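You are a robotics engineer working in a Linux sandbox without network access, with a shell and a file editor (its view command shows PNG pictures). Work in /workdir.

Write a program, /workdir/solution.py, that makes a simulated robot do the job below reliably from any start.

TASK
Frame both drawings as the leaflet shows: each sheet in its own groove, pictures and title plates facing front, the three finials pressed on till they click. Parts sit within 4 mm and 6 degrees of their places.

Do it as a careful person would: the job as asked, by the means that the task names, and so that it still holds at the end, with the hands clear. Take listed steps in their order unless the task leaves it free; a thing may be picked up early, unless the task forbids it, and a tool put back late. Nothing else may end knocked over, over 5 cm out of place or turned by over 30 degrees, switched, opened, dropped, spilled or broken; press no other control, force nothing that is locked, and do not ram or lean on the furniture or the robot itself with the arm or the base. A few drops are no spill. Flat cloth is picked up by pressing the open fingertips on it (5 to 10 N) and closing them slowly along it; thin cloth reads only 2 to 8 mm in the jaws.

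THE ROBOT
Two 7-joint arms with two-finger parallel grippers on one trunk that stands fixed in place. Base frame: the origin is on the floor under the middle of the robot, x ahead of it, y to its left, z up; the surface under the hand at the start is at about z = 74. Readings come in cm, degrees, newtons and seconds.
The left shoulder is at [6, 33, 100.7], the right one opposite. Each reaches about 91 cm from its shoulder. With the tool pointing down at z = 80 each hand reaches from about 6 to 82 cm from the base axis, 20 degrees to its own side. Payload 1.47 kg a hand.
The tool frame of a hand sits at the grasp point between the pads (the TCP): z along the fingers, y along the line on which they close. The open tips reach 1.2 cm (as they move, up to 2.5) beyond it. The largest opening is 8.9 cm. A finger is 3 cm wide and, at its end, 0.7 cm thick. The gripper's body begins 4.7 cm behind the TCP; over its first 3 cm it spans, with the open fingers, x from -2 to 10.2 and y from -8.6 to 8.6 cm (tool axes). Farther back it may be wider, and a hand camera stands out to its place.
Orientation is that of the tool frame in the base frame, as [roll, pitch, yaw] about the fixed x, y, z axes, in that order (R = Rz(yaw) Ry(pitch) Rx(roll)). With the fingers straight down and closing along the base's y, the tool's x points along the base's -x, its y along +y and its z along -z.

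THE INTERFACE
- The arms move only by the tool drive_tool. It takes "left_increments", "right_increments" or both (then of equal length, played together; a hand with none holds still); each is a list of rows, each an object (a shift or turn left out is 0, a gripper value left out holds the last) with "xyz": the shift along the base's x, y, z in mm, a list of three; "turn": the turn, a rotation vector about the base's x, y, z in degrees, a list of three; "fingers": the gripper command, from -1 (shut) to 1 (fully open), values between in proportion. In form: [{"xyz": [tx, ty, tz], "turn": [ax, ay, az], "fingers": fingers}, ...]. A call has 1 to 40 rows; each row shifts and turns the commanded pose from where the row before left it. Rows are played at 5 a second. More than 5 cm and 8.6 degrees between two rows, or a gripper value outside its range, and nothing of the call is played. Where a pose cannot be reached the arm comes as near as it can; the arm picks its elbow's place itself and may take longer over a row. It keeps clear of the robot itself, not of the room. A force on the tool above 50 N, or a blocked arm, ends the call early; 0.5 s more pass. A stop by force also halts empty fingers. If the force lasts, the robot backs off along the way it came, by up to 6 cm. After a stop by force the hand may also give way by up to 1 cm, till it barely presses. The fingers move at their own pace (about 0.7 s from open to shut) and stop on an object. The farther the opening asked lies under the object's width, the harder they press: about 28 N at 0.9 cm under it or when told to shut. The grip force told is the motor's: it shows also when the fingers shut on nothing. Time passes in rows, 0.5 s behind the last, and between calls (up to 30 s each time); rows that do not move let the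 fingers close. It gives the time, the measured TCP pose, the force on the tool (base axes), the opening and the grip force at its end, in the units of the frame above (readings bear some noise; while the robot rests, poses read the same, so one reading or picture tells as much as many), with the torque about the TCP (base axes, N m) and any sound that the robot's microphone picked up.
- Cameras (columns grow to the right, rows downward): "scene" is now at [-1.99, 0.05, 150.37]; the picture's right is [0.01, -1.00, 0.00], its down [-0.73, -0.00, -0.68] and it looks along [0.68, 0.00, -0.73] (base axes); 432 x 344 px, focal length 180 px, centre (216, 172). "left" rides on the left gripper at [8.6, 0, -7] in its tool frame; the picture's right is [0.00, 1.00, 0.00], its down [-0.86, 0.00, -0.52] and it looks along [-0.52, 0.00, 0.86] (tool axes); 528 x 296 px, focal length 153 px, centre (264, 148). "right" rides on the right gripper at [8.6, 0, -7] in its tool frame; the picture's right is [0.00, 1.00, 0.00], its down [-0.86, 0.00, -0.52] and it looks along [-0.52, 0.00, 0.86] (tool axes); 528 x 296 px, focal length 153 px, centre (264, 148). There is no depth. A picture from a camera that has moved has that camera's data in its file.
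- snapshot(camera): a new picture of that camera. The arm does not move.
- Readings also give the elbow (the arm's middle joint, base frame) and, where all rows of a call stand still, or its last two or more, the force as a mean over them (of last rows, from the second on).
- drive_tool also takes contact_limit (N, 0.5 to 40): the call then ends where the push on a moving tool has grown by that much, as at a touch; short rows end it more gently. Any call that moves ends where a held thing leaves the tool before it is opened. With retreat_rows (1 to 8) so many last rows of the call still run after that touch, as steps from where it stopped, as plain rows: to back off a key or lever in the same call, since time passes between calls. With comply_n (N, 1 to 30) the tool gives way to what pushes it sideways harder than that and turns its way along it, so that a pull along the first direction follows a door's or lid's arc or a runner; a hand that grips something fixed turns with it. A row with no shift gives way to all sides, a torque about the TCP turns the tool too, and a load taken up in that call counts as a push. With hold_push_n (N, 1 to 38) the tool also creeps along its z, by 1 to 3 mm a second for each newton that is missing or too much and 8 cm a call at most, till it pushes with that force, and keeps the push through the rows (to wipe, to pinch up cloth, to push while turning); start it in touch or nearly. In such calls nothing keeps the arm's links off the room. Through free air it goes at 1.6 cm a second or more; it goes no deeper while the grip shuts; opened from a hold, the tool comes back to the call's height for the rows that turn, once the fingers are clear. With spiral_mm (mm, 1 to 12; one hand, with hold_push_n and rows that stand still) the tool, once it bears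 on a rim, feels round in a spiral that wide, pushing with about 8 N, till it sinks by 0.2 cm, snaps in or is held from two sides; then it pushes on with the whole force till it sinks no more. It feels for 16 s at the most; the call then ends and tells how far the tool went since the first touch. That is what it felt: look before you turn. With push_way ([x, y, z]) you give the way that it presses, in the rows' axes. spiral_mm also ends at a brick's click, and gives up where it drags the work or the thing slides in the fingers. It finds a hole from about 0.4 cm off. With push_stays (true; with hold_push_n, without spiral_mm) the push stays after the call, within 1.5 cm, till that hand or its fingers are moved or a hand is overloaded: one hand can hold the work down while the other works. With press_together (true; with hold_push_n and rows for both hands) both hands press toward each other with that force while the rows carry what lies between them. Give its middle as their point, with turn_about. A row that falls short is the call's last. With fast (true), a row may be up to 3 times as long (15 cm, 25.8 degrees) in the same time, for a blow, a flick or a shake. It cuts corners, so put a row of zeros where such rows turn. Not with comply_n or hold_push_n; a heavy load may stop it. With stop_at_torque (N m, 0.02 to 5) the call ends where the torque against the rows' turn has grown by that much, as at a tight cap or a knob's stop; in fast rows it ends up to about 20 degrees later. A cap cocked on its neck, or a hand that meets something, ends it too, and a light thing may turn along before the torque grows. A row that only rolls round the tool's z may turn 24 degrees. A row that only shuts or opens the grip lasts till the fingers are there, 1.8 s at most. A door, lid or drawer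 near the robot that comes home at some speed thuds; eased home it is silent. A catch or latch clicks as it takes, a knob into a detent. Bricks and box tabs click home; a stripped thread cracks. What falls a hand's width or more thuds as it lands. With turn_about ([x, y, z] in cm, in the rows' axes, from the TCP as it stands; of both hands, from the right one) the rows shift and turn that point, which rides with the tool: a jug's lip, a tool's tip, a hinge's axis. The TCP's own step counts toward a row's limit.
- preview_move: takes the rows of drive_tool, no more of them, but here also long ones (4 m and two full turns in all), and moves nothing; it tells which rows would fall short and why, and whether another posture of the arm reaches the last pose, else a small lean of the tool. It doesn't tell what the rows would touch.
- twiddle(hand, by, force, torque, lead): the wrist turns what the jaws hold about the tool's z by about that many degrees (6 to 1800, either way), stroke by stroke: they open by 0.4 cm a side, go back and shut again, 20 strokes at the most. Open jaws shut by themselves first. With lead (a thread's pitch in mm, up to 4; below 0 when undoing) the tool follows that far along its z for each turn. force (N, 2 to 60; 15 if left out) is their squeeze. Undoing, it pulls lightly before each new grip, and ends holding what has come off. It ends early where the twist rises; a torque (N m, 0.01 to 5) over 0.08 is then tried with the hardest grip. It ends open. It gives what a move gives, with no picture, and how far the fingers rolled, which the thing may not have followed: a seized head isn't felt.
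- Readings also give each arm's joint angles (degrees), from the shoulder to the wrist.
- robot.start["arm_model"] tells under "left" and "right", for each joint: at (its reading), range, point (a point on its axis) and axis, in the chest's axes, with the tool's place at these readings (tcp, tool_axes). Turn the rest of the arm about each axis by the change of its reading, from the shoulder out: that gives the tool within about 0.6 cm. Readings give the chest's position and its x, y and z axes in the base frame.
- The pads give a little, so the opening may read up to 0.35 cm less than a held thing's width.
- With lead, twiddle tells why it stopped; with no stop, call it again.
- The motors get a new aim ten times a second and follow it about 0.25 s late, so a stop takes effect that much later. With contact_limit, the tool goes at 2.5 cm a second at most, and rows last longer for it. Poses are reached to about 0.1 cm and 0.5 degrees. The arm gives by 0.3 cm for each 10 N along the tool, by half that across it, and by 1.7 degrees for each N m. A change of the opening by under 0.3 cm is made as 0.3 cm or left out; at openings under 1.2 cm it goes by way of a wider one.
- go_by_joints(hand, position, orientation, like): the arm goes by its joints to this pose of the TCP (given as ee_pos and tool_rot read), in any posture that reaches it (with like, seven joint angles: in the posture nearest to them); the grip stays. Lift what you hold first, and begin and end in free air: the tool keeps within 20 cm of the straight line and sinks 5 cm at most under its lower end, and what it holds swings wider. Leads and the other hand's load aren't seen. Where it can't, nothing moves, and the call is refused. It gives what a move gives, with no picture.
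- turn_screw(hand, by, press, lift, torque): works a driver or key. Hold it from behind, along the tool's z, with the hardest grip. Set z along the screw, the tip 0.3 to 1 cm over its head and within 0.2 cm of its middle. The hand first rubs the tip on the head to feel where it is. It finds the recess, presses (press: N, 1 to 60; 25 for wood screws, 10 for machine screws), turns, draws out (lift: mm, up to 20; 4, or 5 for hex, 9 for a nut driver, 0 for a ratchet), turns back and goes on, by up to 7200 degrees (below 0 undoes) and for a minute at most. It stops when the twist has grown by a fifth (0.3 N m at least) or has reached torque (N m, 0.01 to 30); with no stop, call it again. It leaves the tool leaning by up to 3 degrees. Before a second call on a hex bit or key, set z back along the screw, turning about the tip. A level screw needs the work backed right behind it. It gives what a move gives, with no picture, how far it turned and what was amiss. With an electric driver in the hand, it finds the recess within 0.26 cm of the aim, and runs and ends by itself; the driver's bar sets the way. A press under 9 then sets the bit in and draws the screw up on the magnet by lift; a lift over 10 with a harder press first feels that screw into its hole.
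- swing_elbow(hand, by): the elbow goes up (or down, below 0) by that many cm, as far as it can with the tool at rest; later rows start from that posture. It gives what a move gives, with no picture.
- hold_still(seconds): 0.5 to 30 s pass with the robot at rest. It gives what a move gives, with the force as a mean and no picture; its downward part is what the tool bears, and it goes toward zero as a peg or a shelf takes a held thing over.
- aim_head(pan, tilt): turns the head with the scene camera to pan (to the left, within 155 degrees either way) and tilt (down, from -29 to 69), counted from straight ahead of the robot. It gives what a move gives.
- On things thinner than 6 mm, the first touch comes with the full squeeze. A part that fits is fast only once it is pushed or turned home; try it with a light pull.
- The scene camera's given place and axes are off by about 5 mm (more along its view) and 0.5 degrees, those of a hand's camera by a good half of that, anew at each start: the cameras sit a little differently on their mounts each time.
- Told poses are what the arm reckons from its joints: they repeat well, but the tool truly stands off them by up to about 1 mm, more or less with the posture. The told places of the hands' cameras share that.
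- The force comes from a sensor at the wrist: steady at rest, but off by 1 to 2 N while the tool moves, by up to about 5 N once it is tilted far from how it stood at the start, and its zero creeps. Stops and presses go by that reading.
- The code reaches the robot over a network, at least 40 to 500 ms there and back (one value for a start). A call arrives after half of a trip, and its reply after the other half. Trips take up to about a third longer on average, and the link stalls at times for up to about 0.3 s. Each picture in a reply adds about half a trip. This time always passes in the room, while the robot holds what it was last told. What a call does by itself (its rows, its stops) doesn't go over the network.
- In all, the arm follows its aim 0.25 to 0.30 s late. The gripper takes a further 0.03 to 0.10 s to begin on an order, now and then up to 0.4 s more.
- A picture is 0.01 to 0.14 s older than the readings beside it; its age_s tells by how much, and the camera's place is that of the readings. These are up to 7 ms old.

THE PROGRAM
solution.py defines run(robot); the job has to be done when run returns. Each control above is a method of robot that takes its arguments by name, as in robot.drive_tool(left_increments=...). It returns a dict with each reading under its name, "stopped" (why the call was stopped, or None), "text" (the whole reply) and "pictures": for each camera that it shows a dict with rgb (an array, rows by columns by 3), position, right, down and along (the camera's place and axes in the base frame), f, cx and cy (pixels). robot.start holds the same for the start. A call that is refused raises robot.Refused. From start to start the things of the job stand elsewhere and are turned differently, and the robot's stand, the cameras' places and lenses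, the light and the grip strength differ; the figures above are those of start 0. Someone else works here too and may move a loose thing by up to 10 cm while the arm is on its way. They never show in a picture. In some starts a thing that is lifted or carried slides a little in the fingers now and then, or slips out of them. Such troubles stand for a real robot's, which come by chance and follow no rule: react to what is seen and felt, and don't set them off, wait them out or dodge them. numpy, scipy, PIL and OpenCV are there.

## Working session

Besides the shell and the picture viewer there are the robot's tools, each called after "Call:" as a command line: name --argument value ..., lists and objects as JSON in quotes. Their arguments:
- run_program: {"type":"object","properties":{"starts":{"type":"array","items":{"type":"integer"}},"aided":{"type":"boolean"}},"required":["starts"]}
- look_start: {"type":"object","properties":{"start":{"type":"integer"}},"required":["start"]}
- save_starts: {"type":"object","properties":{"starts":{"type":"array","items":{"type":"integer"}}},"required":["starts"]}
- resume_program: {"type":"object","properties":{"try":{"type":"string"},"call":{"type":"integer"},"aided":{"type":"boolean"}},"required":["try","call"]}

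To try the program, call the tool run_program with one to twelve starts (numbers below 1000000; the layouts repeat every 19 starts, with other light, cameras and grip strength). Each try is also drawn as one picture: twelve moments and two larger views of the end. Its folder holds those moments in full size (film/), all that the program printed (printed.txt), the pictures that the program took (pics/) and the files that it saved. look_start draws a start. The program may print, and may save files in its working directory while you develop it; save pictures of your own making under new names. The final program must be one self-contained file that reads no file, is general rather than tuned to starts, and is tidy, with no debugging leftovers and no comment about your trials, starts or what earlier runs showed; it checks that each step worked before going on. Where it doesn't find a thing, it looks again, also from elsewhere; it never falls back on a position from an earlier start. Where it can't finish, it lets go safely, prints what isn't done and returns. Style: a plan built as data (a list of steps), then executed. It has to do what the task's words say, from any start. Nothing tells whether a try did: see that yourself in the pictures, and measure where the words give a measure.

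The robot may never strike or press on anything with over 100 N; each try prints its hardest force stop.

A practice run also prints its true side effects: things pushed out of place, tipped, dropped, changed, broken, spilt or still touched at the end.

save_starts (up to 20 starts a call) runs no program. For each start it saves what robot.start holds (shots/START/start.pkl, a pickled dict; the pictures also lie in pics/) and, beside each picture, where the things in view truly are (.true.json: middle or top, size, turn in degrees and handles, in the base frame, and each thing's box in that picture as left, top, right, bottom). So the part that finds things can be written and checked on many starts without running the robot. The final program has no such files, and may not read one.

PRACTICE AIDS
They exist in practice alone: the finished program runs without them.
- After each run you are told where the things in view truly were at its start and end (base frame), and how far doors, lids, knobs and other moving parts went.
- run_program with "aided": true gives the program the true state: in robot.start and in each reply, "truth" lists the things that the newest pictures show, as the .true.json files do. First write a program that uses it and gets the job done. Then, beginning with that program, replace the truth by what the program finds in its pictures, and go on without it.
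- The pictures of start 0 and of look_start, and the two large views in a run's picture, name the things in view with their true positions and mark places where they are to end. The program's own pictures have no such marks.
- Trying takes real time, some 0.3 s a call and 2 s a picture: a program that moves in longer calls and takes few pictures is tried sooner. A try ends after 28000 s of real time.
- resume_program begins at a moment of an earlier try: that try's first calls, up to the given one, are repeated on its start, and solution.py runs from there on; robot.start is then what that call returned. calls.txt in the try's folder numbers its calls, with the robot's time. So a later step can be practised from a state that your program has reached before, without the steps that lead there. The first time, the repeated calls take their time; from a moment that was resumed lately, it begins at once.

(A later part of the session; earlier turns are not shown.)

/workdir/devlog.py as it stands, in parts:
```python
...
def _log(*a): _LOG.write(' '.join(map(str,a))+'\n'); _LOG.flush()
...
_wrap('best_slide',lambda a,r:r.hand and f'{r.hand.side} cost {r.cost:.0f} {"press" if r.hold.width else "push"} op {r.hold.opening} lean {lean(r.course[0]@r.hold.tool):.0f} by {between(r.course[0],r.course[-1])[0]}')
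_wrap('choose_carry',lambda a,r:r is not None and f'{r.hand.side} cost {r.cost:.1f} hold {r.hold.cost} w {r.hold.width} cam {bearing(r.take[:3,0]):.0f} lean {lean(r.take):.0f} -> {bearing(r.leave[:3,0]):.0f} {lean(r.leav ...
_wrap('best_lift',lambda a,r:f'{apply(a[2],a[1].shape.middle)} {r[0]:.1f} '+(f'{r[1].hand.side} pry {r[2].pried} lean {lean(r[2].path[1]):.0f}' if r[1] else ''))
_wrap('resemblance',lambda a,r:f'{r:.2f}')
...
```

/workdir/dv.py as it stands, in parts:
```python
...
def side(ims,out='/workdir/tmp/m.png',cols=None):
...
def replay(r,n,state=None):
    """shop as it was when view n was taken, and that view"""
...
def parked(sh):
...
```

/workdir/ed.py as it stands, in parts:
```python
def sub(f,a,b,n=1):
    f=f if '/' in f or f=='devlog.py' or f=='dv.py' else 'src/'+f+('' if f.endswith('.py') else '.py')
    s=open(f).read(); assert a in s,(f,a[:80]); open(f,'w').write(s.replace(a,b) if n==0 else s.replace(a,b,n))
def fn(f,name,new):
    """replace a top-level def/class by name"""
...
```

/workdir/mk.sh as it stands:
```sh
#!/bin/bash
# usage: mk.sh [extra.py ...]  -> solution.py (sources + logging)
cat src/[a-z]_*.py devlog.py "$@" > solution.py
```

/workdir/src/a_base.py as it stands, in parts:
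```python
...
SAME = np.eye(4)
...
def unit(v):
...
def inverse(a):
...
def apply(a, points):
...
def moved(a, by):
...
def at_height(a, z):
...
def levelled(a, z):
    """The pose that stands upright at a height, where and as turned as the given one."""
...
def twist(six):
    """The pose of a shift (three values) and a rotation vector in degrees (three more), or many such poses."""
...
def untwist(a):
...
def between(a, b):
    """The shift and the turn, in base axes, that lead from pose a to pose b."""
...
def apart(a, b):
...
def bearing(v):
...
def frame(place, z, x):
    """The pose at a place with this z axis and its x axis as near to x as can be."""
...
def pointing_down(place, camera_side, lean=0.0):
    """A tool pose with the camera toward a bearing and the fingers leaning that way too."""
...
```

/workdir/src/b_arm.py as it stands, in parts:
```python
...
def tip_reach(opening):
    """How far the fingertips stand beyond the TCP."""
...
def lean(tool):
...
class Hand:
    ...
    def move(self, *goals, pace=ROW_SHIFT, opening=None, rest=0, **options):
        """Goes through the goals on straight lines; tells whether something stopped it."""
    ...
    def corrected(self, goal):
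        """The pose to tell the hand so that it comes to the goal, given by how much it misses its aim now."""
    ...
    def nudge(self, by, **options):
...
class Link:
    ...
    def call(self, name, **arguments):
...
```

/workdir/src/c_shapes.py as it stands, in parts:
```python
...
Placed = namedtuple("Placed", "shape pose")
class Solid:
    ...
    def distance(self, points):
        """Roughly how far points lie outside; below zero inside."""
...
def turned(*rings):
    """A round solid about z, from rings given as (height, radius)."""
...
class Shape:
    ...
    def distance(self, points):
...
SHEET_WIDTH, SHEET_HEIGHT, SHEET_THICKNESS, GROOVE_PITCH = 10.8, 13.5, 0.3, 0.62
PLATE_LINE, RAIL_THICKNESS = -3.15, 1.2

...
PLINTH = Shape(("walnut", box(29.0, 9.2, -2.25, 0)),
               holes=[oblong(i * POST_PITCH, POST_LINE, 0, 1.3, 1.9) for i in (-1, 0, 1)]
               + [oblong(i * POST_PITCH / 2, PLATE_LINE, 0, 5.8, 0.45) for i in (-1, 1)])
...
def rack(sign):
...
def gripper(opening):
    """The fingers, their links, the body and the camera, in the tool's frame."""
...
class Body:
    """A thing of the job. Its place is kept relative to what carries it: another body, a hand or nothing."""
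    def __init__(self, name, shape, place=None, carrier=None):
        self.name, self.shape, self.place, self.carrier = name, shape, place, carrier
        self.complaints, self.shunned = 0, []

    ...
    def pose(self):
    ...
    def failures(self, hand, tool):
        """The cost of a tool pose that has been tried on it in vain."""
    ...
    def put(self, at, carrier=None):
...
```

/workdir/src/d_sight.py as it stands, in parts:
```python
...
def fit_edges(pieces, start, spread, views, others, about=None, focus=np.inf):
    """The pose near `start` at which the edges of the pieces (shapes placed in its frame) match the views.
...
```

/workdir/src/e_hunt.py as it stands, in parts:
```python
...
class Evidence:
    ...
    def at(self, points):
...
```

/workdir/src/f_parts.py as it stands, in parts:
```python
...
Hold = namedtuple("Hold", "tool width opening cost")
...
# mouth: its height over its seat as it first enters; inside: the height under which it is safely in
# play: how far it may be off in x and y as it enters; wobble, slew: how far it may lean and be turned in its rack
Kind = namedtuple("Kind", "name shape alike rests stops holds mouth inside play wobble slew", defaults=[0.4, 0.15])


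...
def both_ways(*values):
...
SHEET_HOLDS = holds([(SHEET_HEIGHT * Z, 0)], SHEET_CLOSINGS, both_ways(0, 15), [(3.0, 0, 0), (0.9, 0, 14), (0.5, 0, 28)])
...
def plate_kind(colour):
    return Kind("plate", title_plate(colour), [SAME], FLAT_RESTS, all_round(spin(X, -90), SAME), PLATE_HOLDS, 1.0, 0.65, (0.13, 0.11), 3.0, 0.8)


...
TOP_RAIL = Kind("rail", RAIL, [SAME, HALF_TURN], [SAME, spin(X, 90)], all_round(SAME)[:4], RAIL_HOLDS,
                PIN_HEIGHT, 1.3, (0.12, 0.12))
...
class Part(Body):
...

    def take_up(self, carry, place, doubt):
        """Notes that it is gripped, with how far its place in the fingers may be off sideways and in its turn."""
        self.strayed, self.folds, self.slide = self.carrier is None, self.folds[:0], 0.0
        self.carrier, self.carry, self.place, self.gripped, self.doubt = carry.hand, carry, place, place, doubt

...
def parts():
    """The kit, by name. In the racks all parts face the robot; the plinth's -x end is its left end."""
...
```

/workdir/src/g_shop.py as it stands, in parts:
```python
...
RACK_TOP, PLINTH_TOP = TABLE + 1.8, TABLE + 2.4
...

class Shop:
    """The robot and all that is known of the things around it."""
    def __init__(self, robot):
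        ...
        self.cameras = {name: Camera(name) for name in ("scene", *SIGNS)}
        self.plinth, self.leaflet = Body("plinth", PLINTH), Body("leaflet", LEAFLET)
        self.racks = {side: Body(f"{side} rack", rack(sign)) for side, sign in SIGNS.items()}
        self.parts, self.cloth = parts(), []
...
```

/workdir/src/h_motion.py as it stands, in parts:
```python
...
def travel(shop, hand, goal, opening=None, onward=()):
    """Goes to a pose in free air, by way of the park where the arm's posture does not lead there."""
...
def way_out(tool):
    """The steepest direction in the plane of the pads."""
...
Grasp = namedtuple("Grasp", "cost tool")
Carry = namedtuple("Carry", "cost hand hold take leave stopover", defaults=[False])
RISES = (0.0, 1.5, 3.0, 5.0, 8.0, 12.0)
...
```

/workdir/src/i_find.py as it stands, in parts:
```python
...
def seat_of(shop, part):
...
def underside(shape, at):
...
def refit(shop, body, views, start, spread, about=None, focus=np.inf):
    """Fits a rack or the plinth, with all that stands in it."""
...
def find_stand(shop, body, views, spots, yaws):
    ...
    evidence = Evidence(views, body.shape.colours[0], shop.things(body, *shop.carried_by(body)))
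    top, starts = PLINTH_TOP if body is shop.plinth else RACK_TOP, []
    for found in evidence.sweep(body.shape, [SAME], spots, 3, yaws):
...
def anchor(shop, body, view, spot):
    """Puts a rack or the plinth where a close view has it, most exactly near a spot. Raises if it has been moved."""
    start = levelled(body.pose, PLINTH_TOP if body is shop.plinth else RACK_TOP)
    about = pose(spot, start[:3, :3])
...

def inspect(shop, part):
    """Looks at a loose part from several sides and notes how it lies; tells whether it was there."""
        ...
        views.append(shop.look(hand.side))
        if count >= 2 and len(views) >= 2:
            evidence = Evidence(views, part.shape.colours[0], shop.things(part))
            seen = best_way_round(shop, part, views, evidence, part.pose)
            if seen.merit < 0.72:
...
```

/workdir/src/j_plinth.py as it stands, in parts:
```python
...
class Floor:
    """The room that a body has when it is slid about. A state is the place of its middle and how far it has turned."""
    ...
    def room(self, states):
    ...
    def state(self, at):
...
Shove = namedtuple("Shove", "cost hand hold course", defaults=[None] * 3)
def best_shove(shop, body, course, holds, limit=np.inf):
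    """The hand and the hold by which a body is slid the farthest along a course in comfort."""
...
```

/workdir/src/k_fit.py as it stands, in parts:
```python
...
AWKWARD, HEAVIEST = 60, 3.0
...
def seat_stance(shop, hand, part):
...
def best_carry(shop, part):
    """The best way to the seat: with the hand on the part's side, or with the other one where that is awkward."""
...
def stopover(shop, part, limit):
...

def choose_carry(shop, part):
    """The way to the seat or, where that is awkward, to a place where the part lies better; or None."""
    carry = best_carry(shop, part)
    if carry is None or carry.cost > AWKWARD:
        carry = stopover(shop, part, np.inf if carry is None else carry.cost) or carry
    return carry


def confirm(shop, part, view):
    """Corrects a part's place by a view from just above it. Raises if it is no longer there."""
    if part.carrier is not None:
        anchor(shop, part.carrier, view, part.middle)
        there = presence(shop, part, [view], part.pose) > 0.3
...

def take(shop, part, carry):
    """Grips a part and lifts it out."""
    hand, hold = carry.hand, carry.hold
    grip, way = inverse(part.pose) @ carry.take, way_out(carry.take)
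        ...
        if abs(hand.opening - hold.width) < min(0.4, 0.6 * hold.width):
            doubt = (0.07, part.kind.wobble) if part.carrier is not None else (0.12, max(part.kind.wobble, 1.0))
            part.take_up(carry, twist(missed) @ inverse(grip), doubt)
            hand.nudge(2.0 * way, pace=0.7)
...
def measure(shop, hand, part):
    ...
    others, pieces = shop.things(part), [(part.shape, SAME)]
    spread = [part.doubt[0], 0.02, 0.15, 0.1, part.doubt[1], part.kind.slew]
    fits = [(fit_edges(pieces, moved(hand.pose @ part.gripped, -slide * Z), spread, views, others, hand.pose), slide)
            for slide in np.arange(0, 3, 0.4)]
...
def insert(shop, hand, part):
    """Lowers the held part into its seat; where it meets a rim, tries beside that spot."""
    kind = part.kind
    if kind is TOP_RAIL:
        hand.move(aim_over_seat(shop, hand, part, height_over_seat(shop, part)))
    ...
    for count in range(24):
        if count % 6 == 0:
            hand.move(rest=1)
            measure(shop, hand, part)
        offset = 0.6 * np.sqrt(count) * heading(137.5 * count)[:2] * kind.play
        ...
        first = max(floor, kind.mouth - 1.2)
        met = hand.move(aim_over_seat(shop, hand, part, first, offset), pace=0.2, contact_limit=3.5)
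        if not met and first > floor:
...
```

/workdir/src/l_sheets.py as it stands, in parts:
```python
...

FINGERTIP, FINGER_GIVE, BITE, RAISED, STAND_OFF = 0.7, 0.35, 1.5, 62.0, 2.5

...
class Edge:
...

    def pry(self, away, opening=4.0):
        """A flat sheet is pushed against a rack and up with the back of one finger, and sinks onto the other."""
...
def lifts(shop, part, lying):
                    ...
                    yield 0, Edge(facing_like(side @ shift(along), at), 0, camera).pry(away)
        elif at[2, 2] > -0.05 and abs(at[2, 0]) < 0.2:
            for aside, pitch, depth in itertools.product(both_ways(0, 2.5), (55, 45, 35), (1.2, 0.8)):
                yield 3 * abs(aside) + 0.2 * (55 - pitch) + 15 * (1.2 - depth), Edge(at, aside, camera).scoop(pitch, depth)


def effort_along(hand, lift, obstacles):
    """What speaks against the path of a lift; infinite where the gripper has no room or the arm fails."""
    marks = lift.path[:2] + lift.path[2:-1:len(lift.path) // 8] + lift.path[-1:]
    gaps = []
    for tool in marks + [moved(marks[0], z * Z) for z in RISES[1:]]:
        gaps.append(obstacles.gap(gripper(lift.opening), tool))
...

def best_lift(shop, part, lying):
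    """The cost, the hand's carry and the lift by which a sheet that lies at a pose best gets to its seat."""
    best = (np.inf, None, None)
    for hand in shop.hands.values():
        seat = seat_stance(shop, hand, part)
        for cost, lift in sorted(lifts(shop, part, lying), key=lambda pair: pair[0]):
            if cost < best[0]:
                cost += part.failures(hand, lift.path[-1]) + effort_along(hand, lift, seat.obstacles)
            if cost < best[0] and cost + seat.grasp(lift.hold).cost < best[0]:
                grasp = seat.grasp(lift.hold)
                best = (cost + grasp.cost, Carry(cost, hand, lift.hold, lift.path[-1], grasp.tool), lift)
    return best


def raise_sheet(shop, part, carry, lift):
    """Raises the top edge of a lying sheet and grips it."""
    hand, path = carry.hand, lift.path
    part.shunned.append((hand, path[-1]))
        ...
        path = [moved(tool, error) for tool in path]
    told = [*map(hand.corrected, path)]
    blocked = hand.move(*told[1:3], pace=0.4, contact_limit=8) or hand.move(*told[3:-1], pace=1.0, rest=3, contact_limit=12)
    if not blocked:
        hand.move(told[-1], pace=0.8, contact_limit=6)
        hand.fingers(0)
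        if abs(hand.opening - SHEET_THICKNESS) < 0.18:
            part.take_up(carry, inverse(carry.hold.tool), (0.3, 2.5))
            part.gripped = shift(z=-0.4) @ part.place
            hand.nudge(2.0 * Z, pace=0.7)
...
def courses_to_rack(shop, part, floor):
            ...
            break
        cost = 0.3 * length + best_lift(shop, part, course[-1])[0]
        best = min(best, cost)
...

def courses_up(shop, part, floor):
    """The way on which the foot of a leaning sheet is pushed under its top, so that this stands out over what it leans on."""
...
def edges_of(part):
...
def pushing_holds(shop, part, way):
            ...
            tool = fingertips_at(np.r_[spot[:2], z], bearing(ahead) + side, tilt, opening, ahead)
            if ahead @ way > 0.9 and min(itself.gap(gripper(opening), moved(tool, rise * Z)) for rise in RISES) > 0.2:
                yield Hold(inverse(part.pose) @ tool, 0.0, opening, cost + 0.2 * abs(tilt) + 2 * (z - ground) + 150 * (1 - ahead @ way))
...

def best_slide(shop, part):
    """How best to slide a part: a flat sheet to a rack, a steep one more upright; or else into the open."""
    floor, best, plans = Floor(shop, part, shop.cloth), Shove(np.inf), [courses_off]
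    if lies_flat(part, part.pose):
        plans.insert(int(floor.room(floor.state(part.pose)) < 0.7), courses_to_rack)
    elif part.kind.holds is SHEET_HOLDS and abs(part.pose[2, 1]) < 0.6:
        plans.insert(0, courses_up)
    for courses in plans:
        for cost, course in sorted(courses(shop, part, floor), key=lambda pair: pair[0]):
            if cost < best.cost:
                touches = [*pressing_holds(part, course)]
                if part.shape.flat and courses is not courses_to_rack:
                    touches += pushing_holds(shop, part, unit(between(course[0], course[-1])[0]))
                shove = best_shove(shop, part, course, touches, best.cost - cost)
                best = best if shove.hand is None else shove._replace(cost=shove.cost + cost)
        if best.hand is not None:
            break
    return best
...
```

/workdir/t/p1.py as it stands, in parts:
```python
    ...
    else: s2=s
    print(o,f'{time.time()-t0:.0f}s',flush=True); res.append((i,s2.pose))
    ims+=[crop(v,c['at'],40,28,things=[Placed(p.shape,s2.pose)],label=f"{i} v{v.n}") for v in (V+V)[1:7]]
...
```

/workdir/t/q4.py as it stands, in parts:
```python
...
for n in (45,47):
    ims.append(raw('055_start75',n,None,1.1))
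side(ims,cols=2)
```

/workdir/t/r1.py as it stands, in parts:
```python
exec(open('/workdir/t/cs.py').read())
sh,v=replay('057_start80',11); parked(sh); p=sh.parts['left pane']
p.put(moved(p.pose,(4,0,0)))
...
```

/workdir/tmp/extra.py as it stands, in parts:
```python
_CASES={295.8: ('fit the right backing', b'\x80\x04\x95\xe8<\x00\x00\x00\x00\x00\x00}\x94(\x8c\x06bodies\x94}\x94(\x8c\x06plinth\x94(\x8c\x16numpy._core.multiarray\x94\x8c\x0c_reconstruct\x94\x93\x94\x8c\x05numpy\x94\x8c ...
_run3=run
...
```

```bash
cd /workdir && cp -r src old/src_057 && ./py - <<'E'
from ed import *
sub('c_shapes','PLATE_LINE, RAIL_THICKNESS = -3.15, 1.2','PLATE_LINE, RAIL_THICKNESS = -3.17, 1.2')
sub('f_parts','''# play: how far it may be off in x and y as it enters; wobble, slew: how far it may lean and be turned in its rack
Kind = namedtuple("Kind", "name shape alike rests stops holds mouth inside play wobble slew", defaults=[0.4, 0.15])''',
'''# play: how far it may be off in x and y as it enters
# doubt: how far it may seem to be off in the fingers: along and about the pads' level line, their normal and their steepest line
Kind = namedtuple("Kind", "name shape alike rests stops holds mouth inside play doubt", defaults=[(0.07, 0.02, 0.15, 0.1, 0.4, 0.15)])''')
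sub('f_parts','''PLATE_HOLDS, 1.0, 0.65, (0.13, 0.11), 3.0, 0.8)''','''PLATE_HOLDS, 1.0, 0.65,
                (0.13, 0.11), (0.03, 0.1, 0.15, 0.1, 0.4, 0.8))''')
sub('f_parts','''    def take_up(self, carry, place, doubt):
        """Notes that it is gripped, with how far its place in the fingers may be off sideways and in its turn."""
        self.strayed, self.folds, self.slide = self.carrier is None, self.folds[:0], 0.0
        self.carrier, self.carry, self.place, self.gripped, self.doubt = carry.hand, carry, place, place, doubt''',
'''    def take_up(self, carry, place, aside=0.12, turned=1.0):
        """Notes that it is gripped. If it was loose, it may sit in the fingers so far aside and turned."""
        self.strayed, self.folds, self.slide = self.carrier is None, self.folds[:0], 0.0
        self.doubt = np.maximum(self.kind.doubt, self.strayed * np.array([aside, 0, 0, 0, turned, 0]))
        self.carrier, self.carry, self.place, self.gripped = carry.hand, carry, place, place''')
sub('k_fit','''            doubt = (0.07, part.kind.wobble) if part.carrier is not None else (0.12, max(part.kind.wobble, 1.0))
            part.take_up(carry, twist(missed) @ inverse(grip), doubt)''','''            part.take_up(carry, twist(missed) @ inverse(grip))''')
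sub('k_fit','''    spread = [part.doubt[0], 0.02, 0.15, 0.1, part.doubt[1], part.kind.slew]
    fits = [(fit_edges(pieces, moved(hand.pose @ part.gripped, -slide * Z), spread, views, others, hand.pose), slide)''',
'''    pads = frame(hand.pose[:3, 3], way_out(hand.pose), hand.pose[:3, 0])
    fits = [(fit_edges(pieces, moved(hand.pose @ part.gripped, -slide * Z), part.doubt, views, others, pads), slide)''')
sub('l_sheets','part.take_up(carry, inverse(carry.hold.tool), (0.3, 2.5))','part.take_up(carry, inverse(carry.hold.tool), 0.3, 2.5)')
sub('l_sheets','''            if ahead @ way > 0.9 and min(''','''            if ahead @ way > 0.9 and z < spot[2] + 0.05 and min(''')
E
grep -n 'STEP fit the left title' runs/055_start76/log.txt runs/055_start82/log.txt
cat > tmp/x4.py <<'E'
print=_log
def _exp(shop,name):
    part=shop.parts[name]; carry=choose_carry(shop,part); take(shop,part,carry); hand=carry.hand
    travel(shop, hand, hover_over_seat(shop, hand, part)); measure(shop,hand,part)
    hand.move(aim_over_seat(shop, hand, part, 2.0), pace=1.0, contact_limit=5); hand.move(rest=1); measure(shop,hand,part)
    for off,n in (((0,0),0),((0.2,0.2),8),((-0.25,-0.2),8),((0,0.3),4),((0.3,0),4),((0,-0.3),8)):
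        hand.move(aim_over_seat(shop, hand, part, 1.35, off), pace=1.0, rest=1)
        met=hand.move(aim_over_seat(shop, hand, part, 0.3, off), pace=0.2, contact_limit=2)
        _log('POKE',off,met,height_over_seat(shop,part))
        if height_over_seat(shop,part)>0.65:
            o=shop.link.call('drive_tool',**{hand.side+'_increments':[{'xyz':[0,0,0]}]*2},hold_push_n=n or 8,push_way=[0,0,-1],spiral_mm=5)
            hand.aim=hand.pose
            _log('SPIRAL',off,n,o['text'][:420].replace('\n',' | '),'\n   over seat',untwist(inverse(seat_of(shop,part))@part.pose))
        hand.nudge((2.0-height_over_seat(shop,part))*Z,pace=0.5,rest=1)
        measure(shop,hand,part)
E
X=tmp/x4.py ./go.sh 055_start76:483
```

```text
runs/055_start76/log.txt:667:STEP fit the left title plate c483
runs/055_start82/log.txt:625:STEP fit the left title plate c443
055_start76 483 fit the left title plate
```

Call:
resume_program --try "055_start76" --call 483 --aided true

```text
start 76: the program ran to its end; ended at 1048 s after 43 calls; force stops 0; side effects: fr title0 is still touched; picture: runs/058_start76/film.png
truly, at the start (base frame, cm): frame plinth middle [64.2, 3.2, 75.2], turned -112.0 degrees; end post middle [69.0, 29.0, 82.9], turned -90.0 degrees; middle post middle [69.0, 23.2, 82.9], turned -90.0 degrees; end post middle [66.8, -41.7, 82.6], turned -72.0 degrees; glazing pane middle [65.5, 39.0, 81.1], turned -90.0 degrees; window mount middle [60.8, 39.0, 81.2], turned -90.0 degrees; pot study middle [56.5, 39.0, 81.1], turned -90.0 degrees; backing board middle [70.0, 39.0, 81.1], turned -90.0 degrees; gold title plate middle [56.5, 29.0, 76.4], turned -90.0 degrees; glazing pane middle [65.5, -33.0, 81.1], turned -90.0 degrees; window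 mount middle [60.8, -33.0, 81.2], turned -90.0 degrees; leaf study middle [56.5, -33.0, 81.1], turned -90.0 degrees; backing board middle [70.0, -33.0, 81.1], turned -90.0 degrees; silver title plate middle [56.5, -23.0, 76.4], turned -90.0 degrees; top rail middle [67.0, -17.1, 77.2], turned 0.0 degrees; finial middle [62.0, 29.0, 77.3], turned -90.0 degrees
truly, at the end (base frame, cm): frame plinth middle [54.3, 3.6, 75.2], turned -97.0 degrees; end post middle [57.2, 15.5, 83.5], turned -98.0 degrees; middle post middle [55.7, 3.4, 83.5], turned -97.0 degrees; end post middle [54.1, -8.6, 83.5], turned 82.0 degrees; glazing pane middle [55.5, 9.7, 83.2], turned -97.0 degrees; window mount middle [56.2, 9.6, 83.2], turned -97.0 degrees; pot study middle [56.8, 9.5, 83.2], turned -97.0 degrees; backing board middle [57.4, 9.4, 83.2], turned -97.0 degrees; gold title plate middle [52.1, 10.3, 79.3], turned -98.0 degrees; glazing pane middle [54.0, -2.5, 83.2], turned -98.0 degrees; window mount middle [54.6, -2.6, 83.2], turned -98.0 degrees; leaf study middle [55.2, -2.7, 83.2], turned -98.0 degrees; backing board middle [55.8, -2.7, 83.2], turned -98.0 degrees; silver title plate middle [56.5, -23.0, 76.4], turned -90.0 degrees; top rail middle [55.7, 3.5, 90.6], turned -98.0 degrees; finial middle [57.2, 15.5, 92.7], turned -97.0 degrees
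```

```bash
cd /workdir; grep -v '^   c\|anchor' runs/058_start76/log.txt | cut -c1-520
```

```text
STEP fit the left title plate c483
 choose_carry right cost 54.5 hold 3 w 5.6 cam -180 lean 40 -> 173 40 False [8.8s]
 presence left title plate 0.79 [0.0s]
 measure left title plate moved in tool [-0.02  0.1  -0.01 -0.1  -0.04 -0.11] over seat [-0.32 -0.21 14.25  0.15 -0.38] err [0.13 0.08 0.06] yaw -0.1 tilt 0 [0.5s]
 measure left title plate moved in tool [-0.02 -0.01 -0.05  0.07  0.2   0.11] over seat [ 0.09 -0.14  2.19 -0.11  0.14] err [0.05 0.07 0.05] yaw -0.7 tilt 0 [0.4s]
POKE (0, 0) True 0.9964648456143408
SPIRAL (0, 0) 0 t: 979.2 | left_ee_pos: [34.35, 42.41, 109.92] | left_tool_rot: [-179.3, 0.3, 89.6] | left_contact_force: [0.4, 0.2, 0.1] | left_mean force: [0.39, 0.18, 0.06] | left_torque: [-0.03, 0.08, 0.02] | left_opening: 0.0 | left_gripper_force: 20.0 | left_joint angles: [-11.2, -33.8, -5.0, 125.4, -2.7, 89.1, 74.4] | left_elbow: [-5.78, 31.1, 127.91] | right_ee_pos: [51.35, 10.1, 79.04] | right_tool_rot: [179.9, 40.2, 172.2] | right_contact_force:  
   over seat [ 0.16 -0.03  0.17  0.19  0.06  0.07]
 measure left title plate moved in tool [-0.03  0.01 -0.03 -0.01  0.01 -0.01] over seat [0.16 0.02 1.95 0.06 0.12] err [0.14 0.09 0.06] yaw -0.7 tilt 0 [0.4s]
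POKE (0.2, 0.2) True 1.0974994771669202
SPIRAL (0.2, 0.2) 8 t: 1002.4 | left_ee_pos: [34.34, 42.4, 109.93] | left_tool_rot: [-179.3, 0.3, 89.7] | left_contact_force: [0.4, 0.2, -0.1] | left_mean force: [0.4, 0.19, 0.01] | left_torque: [-0.02, 0.07, 0.02] | left_opening: 0.0 | left_gripper_force: 20.3 | left_joint angles: [-11.2, -33.8, -5.0, 125.4, -2.7, 89.1, 74.4] | left_elbow: [-5.78, 31.1, 127.91] | right_ee_pos: [51.54, 9.34, 79.84] | right_tool_rot: [179.6, 41.0, 172.3] | right_contact_force:  
   over seat [0.87 0.36 0.97 0.96 0.35 0.71]
 measure left title plate moved in tool [ 0.07  0.04  0.11  0.06 -0.18  0.07] over seat [ 0.79 -0.33  1.23 -0.01 -0.31] err [-0.17  0.19 -0.17] yaw -1.1 tilt 19 [0.3s]
POKE (-0.25, -0.2) True 0.8497188039138024
SPIRAL (-0.25, -0.2) 8 t: 1025.9 | left_ee_pos: [34.34, 42.41, 109.92] | left_tool_rot: [-179.3, 0.3, 89.7] | left_contact_force: [0.2, 0.2, 0.0] | left_mean force: [0.35, 0.26, 0.05] | left_torque: [-0.03, 0.05, 0.01] | left_opening: 0.0 | left_gripper_force: 20.2 | left_joint angles: [-11.2, -33.8, -5.0, 125.4, -2.7, 89.1, 74.4] | left_elbow: [-5.78, 31.1, 127.91] | right_ee_pos: [51.18, 9.93, 79.33] | right_tool_rot: [179.2, 40.5, 168.5] | right_contact_force: 
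   over seat [ 0.43 -0.18  0.34  0.71  0.59 -2.97]
 measure left title plate moved in tool [ 0.12 -0.09  0.15 -0.04  0.01 -0.11] over seat [ 0.69 -0.29  1.24  0.36 -0.01] err [-0.3   0.05 -0.58] yaw -0.9 tilt 44 [0.4s]
POKE (0, 0.3) False 0.2965820275708211
 measure left title plate moved in tool [-0.17 -0.01 -0.2  -0.13 -0.11 -0.18] over seat [-0.06  0.38  2.3  -0.07  0.08] err [-0.31  0.06 -0.23] yaw -1.0 tilt 44 [0.3s]
POKE (0.3, 0) True 0.47459898479141316
 measure left title plate moved in tool [ 0.15  0.01  0.17 -0.02  0.08 -0.01] over seat [ 0.35 -0.04  1.76  0.09  0.09] err [-0.35  0.07 -0.54] yaw -0.0 tilt 44 [0.3s]
POKE (0, -0.3) False 0.33461275728517137
 measure left title plate moved in tool [-0.17  0.02 -0.19  0.04 -0.11  0.06] over seat [-0.15 -0.29  2.24  0.21  0.02] err [-0.24  0.12 -0.26] yaw -0.6 tilt 44 [0.3s]
calls 526 views 9 cpu 14
```

```bash
cd /workdir && ./py - <<'E'
from ed import *
sub('h_motion','''Carry = namedtuple("Carry", "cost hand hold take leave stopover", defaults=[False])''','''Carry = namedtuple("Carry", "cost hand hold take leave stopover lift", defaults=[None] * 6)''')
sub('l_sheets','''FINGERTIP, FINGER_GIVE, BITE, RAISED, STAND_OFF = 0.7, 0.35, 1.5, 62.0, 2.5''','''FINGERTIP, FINGER_GIVE, BITE, STAND_OFF = 0.7, 0.35, 1.5, 2.5
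RAISED, STEEP = 62.0, 83.0''')
sub('l_sheets','''    def pry(self, away, opening=4.0):''','''    def tip(self, depth, opening=2.0):
        """A steep sheet is tipped off what it leans on, by the little that its edge stands out."""
        hook = [self.tool(self.slope, 90, inside, 0.5, opening) for inside in (depth - 3.5, depth)]
        arc = [at_height(self.tool(slope, 90, depth, 0.0, opening), hook[1][2, 3]) for slope in np.linspace(self.slope, STEEP, 10)]
        return self.ending(hook + arc, STEEP, opening)

    def pry(self, away, opening=4.0):''')
sub('l_sheets','''            for aside, pitch, depth in itertools.product(both_ways(0, 2.5), (55, 45, 35), (1.2, 0.8)):
                yield 3 * abs(aside) + 0.2 * (55 - pitch) + 15 * (1.2 - depth), Edge(at, aside, camera).scoop(pitch, depth)
''','''            for aside in both_ways(0, 2.5):
                edge = Edge(at, aside, camera)
                if edge.slope < RAISED - 9:
                    for pitch, depth in itertools.product((55, 45, 35), (1.2, 0.8)):
                        yield 3 * abs(aside) + 0.2 * (55 - pitch) + 15 * (1.2 - depth), edge.scoop(pitch, depth)
                elif edge.slope < STEEP - 4:
                    for depth in (1.2, 0.8, 0.55, 0.4, 0.3, 0.2):
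                        yield 3 * abs(aside) + 10 * (1.2 - depth), edge.tip(depth)
''')
fn('l_sheets','best_lift','''
def best_lift(shop, part, lying):
    """The best way to raise a sheet that lies at a pose and to carry it to its seat."""
    best = Carry(np.inf)
    for hand in shop.hands.values():
        seat = seat_stance(shop, hand, part)
        for cost, lift in sorted(lifts(shop, part, lying), key=lambda pair: pair[0]):
            if cost < best.cost:
                cost += part.failures(hand, lift.path[-1]) + effort_along(hand, lift, seat.obstacles)
            if cost < best.cost and cost + seat.grasp(lift.hold).cost < best.cost:
                grasp = seat.grasp(lift.hold)
                best = Carry(cost + grasp.cost, hand, lift.hold, lift.path[-1], grasp.tool, lift=lift)
    return best
''')
sub('l_sheets','''def raise_sheet(shop, part, carry, lift):
    """Raises the top edge of a lying sheet and grips it."""
    hand, path = carry.hand, lift.path''','''def raise_sheet(shop, part, carry):
    """Raises the top edge of a lying sheet and grips it."""
    hand, lift, path = carry.hand, carry.lift, carry.lift.path''')
sub('l_sheets','''    told = [*map(hand.corrected, path)]
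    blocked = hand.move(*told[1:3], pace=0.4, contact_limit=8) or hand.move(*told[3:-1], pace=1.0, rest=3, contact_limit=12)
    if not blocked:
        hand.move(told[-1], pace=0.8, contact_limit=6)''','''        told = [*map(hand.corrected, path)]
        blocked = hand.move(*told[1:3], pace=0.4, contact_limit=8) or hand.move(*told[3:-1], pace=1.0, rest=3, contact_limit=12)
    else:
        blocked = hand.move(hand.corrected(path[1]), pace=0.4, rest=1, contact_limit=5)
        told = [*map(hand.corrected, path)]
        blocked = blocked or hand.move(*told[1:-1], pace=0.6, rest=3, contact_limit=4)
    if not blocked:
        hand.move(told[-1], pace=0.8, contact_limit=6)''')
sub('l_sheets','best_lift(shop, part, course[-1])[0]','best_lift(shop, part, course[-1]).cost')
fn('l_sheets','courses_up','')
fn('l_sheets','recover','')
sub('l_sheets','''    """How best to slide a part: a flat sheet to a rack, a steep one more upright; or else into the open."""''','''    """How best to slide a part: a flat sheet to a rack, or else into the open."""''')
sub('l_sheets','''    elif part.kind.holds is SHEET_HOLDS and abs(part.pose[2, 1]) < 0.6:
        plans.insert(0, courses_up)
''','')
fn('k_fit','choose_carry','''
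def choose_carry(shop, part):
    """The way to the seat or, where that is awkward, to a place where the part lies better; or None."""
    carry = best_carry(shop, part)
    if part.carrier is None and part.kind.holds is SHEET_HOLDS:
        raised = best_lift(shop, part, part.pose)
        if raised.cost < min(AWKWARD, np.inf if carry is None else carry.cost - 12):
            return raised
    if carry is None or carry.cost > AWKWARD:
        carry = stopover(shop, part, np.inf if carry is None else carry.cost) or carry
    return carry
''')
sub('k_fit','''                take(shop, part, carry)
            elif part.carrier is None and (part.shape.flat or part.put_off):
                recover(shop, part)''','''                (take if carry.lift is None else raise_sheet)(shop, part, carry)
            elif part.carrier is None and (part.shape.flat or part.put_off):
                drag(shop, part)''')
sub('k_fit','''    kind = part.kind
    if kind is TOP_RAIL:''','''    kind, firmness = part.kind, 0.6 if part.kind.name == "plate" else 1.0
    if kind is TOP_RAIL:''')
sub('k_fit','''first, offset), pace=0.2, contact_limit=3.5)''','''first, offset), pace=0.2 * firmness, contact_limit=3.5 * firmness)''')
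sub('k_fit','''        if count % 6 == 0:
            hand.move(rest=1)
''','''        if count == 12:
            part.doubt = np.maximum(part.doubt, (0.12, 0, 0, 0, min(10 / part.shape.radius, 3.0), 0))
        if count % 6 == 0:
            hand.move(rest=1)
''')
sub('i_find','''        if count >= 2 and len(views) >= 2:
''','''        if count >= 2 and len(views) >= 2:
            recheck_stands(shop, views, part.middle)
''')
sub('i_find','''def inspect(shop, part):''','''def recheck_stands(shop, views, spot):
    """A rack or the plinth near a spot may have been nudged."""
    for body in shop.stands:
        if body.shape.distance(apply(inverse(body.pose), spot)) < 12:
            start = levelled(body.pose, body.level)
            fit = refit(shop, body, views, start, [0.4, 0.4, 0.015, 0.04, 0.04, 1.2])
            if fit.share > 0.55 and fit.length > 100:
                body.put(fit.pose)


def inspect(shop, part):''')
sub('g_shop','''class Shop:''','''class Stand(Body):
    """A rack or the plinth, with the height of its top."""

    def __init__(self, name, shape, level):
        super().__init__(name, shape)
        self.level, self.complaints = level, 0


class Shop:''')
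sub('g_shop','Body("plinth", PLINTH), Body','Stand("plinth", PLINTH, PLINTH_TOP), Body')
sub('g_shop','Body(f"{side} rack", rack(sign))','Stand(f"{side} rack", rack(sign), RACK_TOP)')
sub('c_shapes','self.complaints, self.shunned = 0, []','self.shunned = []')
sub('i_find','''    top, starts = PLINTH_TOP if body is shop.plinth else RACK_TOP, []''','''    top, starts = body.level, []''')
sub('i_find','levelled(body.pose, PLINTH_TOP if body is shop.plinth else RACK_TOP)','levelled(body.pose, body.level)')
sub('devlog.py','''f'{apply(a[2],a[1].shape.middle)} {r[0]:.1f} '+(f'{r[1].hand.side} pry {r[2].pried} lean {lean(r[2].path[1]):.0f}' if r[1] else ''))''','''f'{apply(a[2],a[1].shape.middle)} {r.cost:.1f} '+(f'{r.hand.side} pry {r.lift.pried} lean {lean(r.lift.path[1]):.0f}' if r.hand else ''))''')
sub('devlog.py','''{lean(r.leave):.0f} {r.stopover}')''','''{lean(r.leave):.0f} {bool(r.stopover)}'+(f' LIFT op {r.lift.opening}' if r.lift else ''))''')
E
cat > t/q9.py <<'E'
exec(open('/workdir/t/cs.py').read())
def show(tag,sh,p):
    t0=time.time(); r=choose_carry(sh,p)
    print(tag,p.pose[2,:3],r and f'{r.hand.side} cost {r.cost:.0f} hold {r.hold.cost} stop {r.stopover} lean {lean(r.take):.0f}'+(f' LIFT op {r.lift.opening} tip z {apply(r.lift.path[1],tip_reach(r.lift.opening)*Z)[2]:.2f}' if r.lift else ''),f'{time.time()-t0:.0f}s',flush=True)
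sh,_=replay('055_start75',48); parked(sh); p=sh.parts['right backing']; show('75',sh,p); print(apply(p.pose,p.shape.corners)[:,2])
for tag,sh,p in sheet_cases('.'):
    if abs(p.pose[2,1])<0.99: show(tag,sh,p)
E
./py t/q9.py
```

```text
75 [0.02 0.36 0.93] None 1s
[75.42 88.   75.52 88.11 75.65 88.23 75.75 88.34]
47 right backing [-0.01  0.98  0.18] None 0s
47 right drawing [ 0.18  0.98 -0.02] None 0s
49 left drawing [ 0.   -0.94 -0.33] None 0s
49 left mount [ 0.04 -0.98  0.21] None 0s
50 right drawing [-0.01  0.99 -0.15] None 0s
51 right backing [0.12 0.02 0.99] right cost 5 hold 0 stop None lean 7 0s
51 left drawing [ 0.   -0.24  0.97] left cost 28 hold 14 stop None lean 14 1s
51 right drawing [-0.02  0.98 -0.18] None 0s
51 left mount [-0.    0.05  1.  ] left cost 15 hold 0 stop None lean 3 1s
52 right drawing [-0.94 -0.33  0.04] right cost 42 hold 20 stop True lean 20 2s
56 left backing [-0.    0.36  0.93] None 1s
56 left drawing [ 1.  0. -0.] left cost 27 hold 10 stop True lean 0 7s
57 right drawing [-0.06  0.96 -0.29] None 0s
57 left mount [0.   0.05 1.  ] left cost 12 hold 0 stop None lean 3 0s
47 left pane [-0.01  0.05  1.  ] left cost 15 hold 0 stop None lean 3 1s
49 right pane [0.09 0.99 0.11] right cost 30 hold 0 stop None lean 28 LIFT op 3.0 tip z 78.47 1s
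50 left pane [-0.   -0.05  1.  ] left cost 16 hold 0 stop None lean 3 1s
53 left pane [-0.16 -0.99  0.01] left cost 21 hold 0 stop None lean 29 LIFT op 3.0 tip z 75.61 0s
57 right pane [-0.01  0.27  0.96] right cost 19 hold 0 stop None lean 16 3s
58 right pane [-0.   -0.05  1.  ] right cost 11 hold 0 stop None lean 3 0s
```

```bash
cd /workdir && ./py - <<'E'
from ed import *
import re
s=open('src/l_sheets.py').read()
s=re.sub(r'    def tip\(self.*?\n\n(?=    def pry)','',s,flags=re.S)
open('src/l_sheets.py','w').write(s)
sub('l_sheets','''FINGERTIP, FINGER_GIVE, BITE, STAND_OFF = 0.7, 0.35, 1.5, 2.5
RAISED, STEEP = 62.0, 83.0''','''FINGERTIP, FINGER_GIVE, BITE, RAISED, STAND_OFF = 0.7, 0.35, 1.5, 62.0, 2.5''')
sub('l_sheets','''        elif at[2, 2] > -0.05 and abs(at[2, 0]) < 0.2:
            for aside in both_ways(0, 2.5):
                edge = Edge(at, aside, camera)
                if edge.slope < RAISED - 9:
                    for pitch, depth in itertools.product((55, 45, 35), (1.2, 0.8)):
                        yield 3 * abs(aside) + 0.2 * (55 - pitch) + 15 * (1.2 - depth), edge.scoop(pitch, depth)
                elif edge.slope < STEEP - 4:
                    for depth in (1.2, 0.8, 0.55, 0.4, 0.3, 0.2):
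                        yield 3 * abs(aside) + 10 * (1.2 - depth), edge.tip(depth)
''','''        elif -0.05 < at[2, 2] < 0.8 and abs(at[2, 0]) < 0.2:
            for aside, pitch, depth in itertools.product(both_ways(0, 2.5), (55, 45, 35), (1.2, 0.8)):
                yield 3 * abs(aside) + 0.2 * (55 - pitch) + 15 * (1.2 - depth), Edge(at, aside, camera).scoop(pitch, depth)
''')
sub('l_sheets','''def best_slide(shop, part):
    """How best to slide a part: a flat sheet to a rack, or else into the open."""
    floor, best, plans = Floor(shop, part, shop.cloth), Shove(np.inf), [courses_off]
    if lies_flat(part, part.pose):
        plans.insert(int(floor.room(floor.state(part.pose)) < 0.7), courses_to_rack)
    for courses in plans:
        for cost, course in sorted(courses(shop, part, floor), key=lambda pair: pair[0]):
            if cost < best.cost:
                touches = [*pressing_holds(part, course)]
                if part.shape.flat and courses is not courses_to_rack:
                    touches += pushing_holds(shop, part, unit(between(course[0], course[-1])[0]))
                shove = best_shove(shop, part, course, touches, best.cost - cost)
                best = best if shove.hand is None else shove._replace(cost=shove.cost + cost)
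        if best.hand is not None:
            break
    return best
''','''def tipping(shop, part):
    """The shove that draws the top edge of a leaning sheet over its foot, as one tips a book."""
    up = max((out for out, _ in edges_of(part)), key=lambda out: out[2])
    course = [moved(part.pose, step) for step in np.linspace(0, -2 * up * (1, 1, 0), 12)]
    tools = [pointing_down(part.middle + up + tip_reach(0) * Z, bearing(up) + side) for side in range(0, 360, 45)]
    return best_shove(shop, part, course, [Hold(inverse(part.pose) @ moved(tool, 0.3 * Z), SHEET_THICKNESS, 0.0, 0) for tool in tools])


def best_slide(shop, part):
    """How best to shift a part: a flat sheet to a rack, a leaning one upright, or else into the open."""
    floor, best, plans = Floor(shop, part, shop.cloth), Shove(np.inf), [courses_off]
    if lies_flat(part, part.pose):
        plans.insert(int(floor.room(floor.state(part.pose)) < 0.7 and len(part.shunned) % 3 < 2), courses_to_rack)
    elif part.kind.holds is SHEET_HOLDS and 0.15 < abs(part.pose[2, 1]) < 0.45 and len(part.shunned) < 4:
        best = tipping(shop, part)
    for courses in plans:
        if best.hand is not None:
            break
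        for cost, course in sorted(courses(shop, part, floor), key=lambda pair: pair[0]):
            if cost < best.cost:
                touches = [*pressing_holds(part, course)]
                if part.shape.flat and courses is not courses_to_rack:
                    touches += pushing_holds(shop, part, unit(between(course[0], course[-1])[0]))
                shove = best_shove(shop, part, course, touches, best.cost - cost)
                best = best if shove.hand is None else shove._replace(cost=shove.cost + cost)
    return best
''')
E
cat > t/q9.py <<'E'
exec(open('/workdir/t/cs.py').read())
def show(tag,sh,p):
    t0=time.time(); r=best_slide(sh,p)
    print(tag,p.pose[2,:3],r.hand and f'{r.hand.side} cost {r.cost:.0f} {"press" if r.hold.width else "push"} op {r.hold.opening} lean {lean(r.course[0]@r.hold.tool):.0f} cam {bearing((r.course[0]@r.hold.tool)[:3,0]):.0f} by {between(r.course[0],r.course[-1])[0]} tip {underside(gripper(r.hold.opening),r.course[0]@r.hold.tool)-74:.1f}',f'{time.time()-t0:.0f}s',flush=True)
sh,_=replay('055_start75',48); parked(sh); p=sh.parts['right backing']; show('75',sh,p)
for tag,sh,p in sheet_cases('56 left backing'): show(tag,sh,p)
sh,v=replay('057_start80',11); parked(sh); p=sh.parts['left pane']; p.put(moved(p.pose,(4,0,0))); show('80',sh,p)
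E
./py t/q9.py; grep -n 'STEP\|left the tool' runs/055_start75/log.txt | sed -n 6,10p
```

```text
75 [0.02 0.36 0.93] right cost 14 press op 0.0 lean 0 cam -94 by [ 4.88 -0.32  0.  ] tip 14.5 0s
56 left backing [-0.    0.36  0.93] left cost 15 press op 0.0 lean 0 cam 90 by [4.92 0.03 0.  ] tip 14.4 0s
80 [ 0. -1. -0.] left cost 26 push op 6.0 lean 15 cam 90 by [-3.02 11.61  0.  ] tip 0.1 3s
173:STEP fit the left backing c122
206:STEP fit the right backing c144
245:STEP fit the right backing c176
259:STEP fit the right backing c185
```

```bash
cd /workdir && cat > t/r1.py <<'E'
exec(open('/workdir/t/cs.py').read())
ims=[]
def show(tag,sh,p):
    fl=Floor(sh,p,sh.cloth); room=fl.room(fl.state(p.pose))
    if room>0.7 or choose_carry(sh,p): return
    p.shunned=[(None,SAME)]*2
    t0=time.time(); r=best_slide(sh,p)
    print(tag,f'room {room:.1f}',r.hand and f'{r.hand.side} cost {r.cost:.0f} {"press" if r.hold.width else "push"} op {r.hold.opening} lean {lean(r.course[0]@r.hold.tool):.0f} cam {bearing((r.course[0]@r.hold.tool)[:3,0]):.0f} by {between(r.course[0],r.course[-1])[0]} turn {apart(r.course[0],r.course[-1])[1]:.0f}',f'{time.time()-t0:.0f}s',flush=True)
    if r.hand: ims.append(plan_view(sh,p,tag,[Placed(p.shape,c) for c in r.course[::6]+r.course[-1:]],S=4,R=36))
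sh,v=replay('057_start80',11); parked(sh); p=sh.parts['left pane']; p.put(moved(p.pose,(4,0,0))); show('80',sh,p)
for tag,sh,p in sheet_cases('.'):
    if lies_flat(p,p.pose): show(tag,sh,p)
side(ims,cols=4)
E
./py t/r1.py
```

```text
80 room -0.5 left cost 64 press op 8.9 lean 25 cam 90 by [ -2.42 -13.93   0.  ] turn 1 12s
58 right backing room -1.0 right cost 52 press op 8.9 lean 8 cam -0 by [ 1.08 -2.16  0.  ] turn 90 10s
```

View /workdir/tmp/m.png

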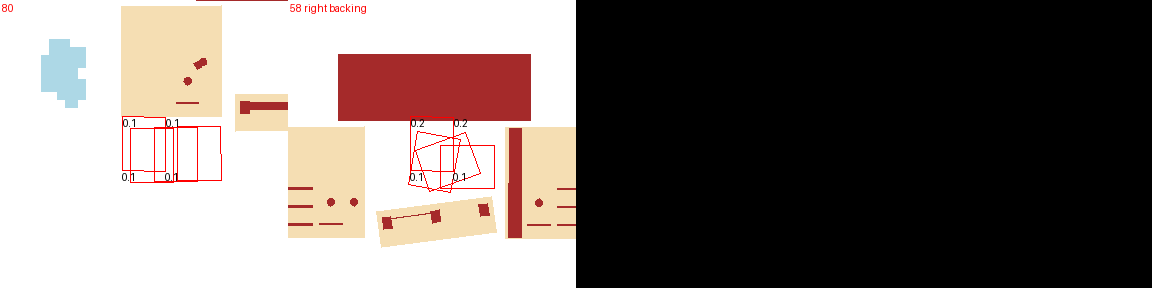

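```bash
cd /workdir && ./py - <<'E'
from ed import *
sub('l_sheets','''        plans.insert(int(floor.room(floor.state(part.pose)) < 0.7 and len(part.shunned) % 3 < 2), courses_to_rack)''',
'''        hemmed = floor.room(floor.state(part.pose)) < (0.7 if len(part.shunned) % 3 == 2 else -1.2)
        plans.insert(int(hemmed), courses_to_rack)''')
sub('l_sheets','''    """The shove that draws the top edge of a leaning sheet over its foot, as one tips a book."""''','''    """The shove that draws the top edge of a leaning sheet over its foot, as one tips a book."""''')
E
grep -n 'c34[0-9] ' runs/057_start80/log.txt | cut -c1-100; ./go.sh 055_start75:176 057_start80:340
```

```text
37:   c340 t607.9 drive l n1 [51.61, 39.62, 82.52] F [0.1, 0.0, -0.1] op 6.01  
39:   c342 t610.4 drive l n5 [48.44, 39.74, 86.7] F [0.2, 0.4, 0.0] op 8.87  
40:   c343 view 9 left
41:   c345 t614.9 drive l n15 [42.84, 45.38, 86.65] F [0.8, 0.0, 0.3] op 8.87  
42:   c346 view 10 left
50:   c348 t625.1 drive l n15 [55.2, 39.91, 81.02] F [0.1, 0.0, 0.1] op 6.01  
51:   c349 t628.4 drive l n12 [55.48, 39.81, 77.92] F [-0.1, -0.1, 0.4] op 6.01 stopped in row 12 (l
055_start75 176 fit the right backing
057_start80 340 fit the left pane
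```

Call:
resume_program --try "055_start75" --call 176 --aided true

```text
start 75: the program ran to its end; ended at 695 s after 152 calls; force stops 0; side effects: none; picture: runs/059_start75/film.png
truly, at the start (base frame, cm): frame plinth middle [60.9, 2.1, 75.2], turned -62.0 degrees; end post middle [64.0, 29.0, 82.9], turned -90.0 degrees; middle post middle [55.5, 47.7, 82.6], turned 56.0 degrees; end post middle [63.9, -25.0, 82.9], turned 89.0 degrees; glazing pane middle [60.5, 39.0, 81.1], turned -90.0 degrees; window mount middle [55.8, 39.0, 81.2], turned -90.0 degrees; pot study middle [51.5, 39.0, 81.1], turned -90.0 degrees; backing board middle [65.0, 39.0, 81.1], turned -90.0 degrees; gold title plate middle [51.5, 29.0, 76.4], turned -90.0 degrees; glazing pane middle [60.2, -35.0, 81.1], turned -91.0 degrees; window mount middle [55.6, -34.9, 81.2], turned -91.0 degrees; leaf study middle [51.2, -34.8, 81.1], turned -91.0 degrees; backing board middle [64.7, -35.1, 81.1], turned -91.0 degrees; silver title plate middle [51.4, -24.8, 76.4], turned -91.0 degrees; top rail middle [62.0, -19.1, 77.2], turned -1.0 degrees; finial middle [58.9, 27.6, 76.7], turned 29.0 degrees
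truly, at the end (base frame, cm): frame plinth middle [52.1, 1.7, 75.2], turned -82.0 degrees; end post middle [51.9, 14.0, 83.5], turned -81.0 degrees; middle post middle [53.5, 1.9, 83.5], turned -82.0 degrees; end post middle [55.1, -10.2, 83.5], turned 97.0 degrees; glazing pane middle [60.5, 39.0, 81.1], turned -90.0 degrees; window mount middle [55.8, 39.0, 81.2], turned -90.0 degrees; pot study middle [51.5, 39.0, 81.1], turned -90.0 degrees; backing board middle [53.7, 8.1, 83.2], turned -82.0 degrees; gold title plate middle [51.5, 29.0, 76.4], turned -90.0 degrees; glazing pane middle [60.0, -35.0, 81.1], turned -91.0 degrees; window mount middle [55.8, -34.9, 81.1], turned -91.0 degrees; leaf study middle [51.3, -34.8, 81.1], turned -91.0 degrees; backing board middle [55.3, -4.0, 83.2], turned 98.0 degrees; silver title plate middle [51.4, -24.8, 76.4], turned -91.0 degrees; top rail middle [62.0, -19.1, 77.2], turned -1.0 degrees; right frame board middle [61.9, -29.0, 75.3], turned -91.0 degrees
```

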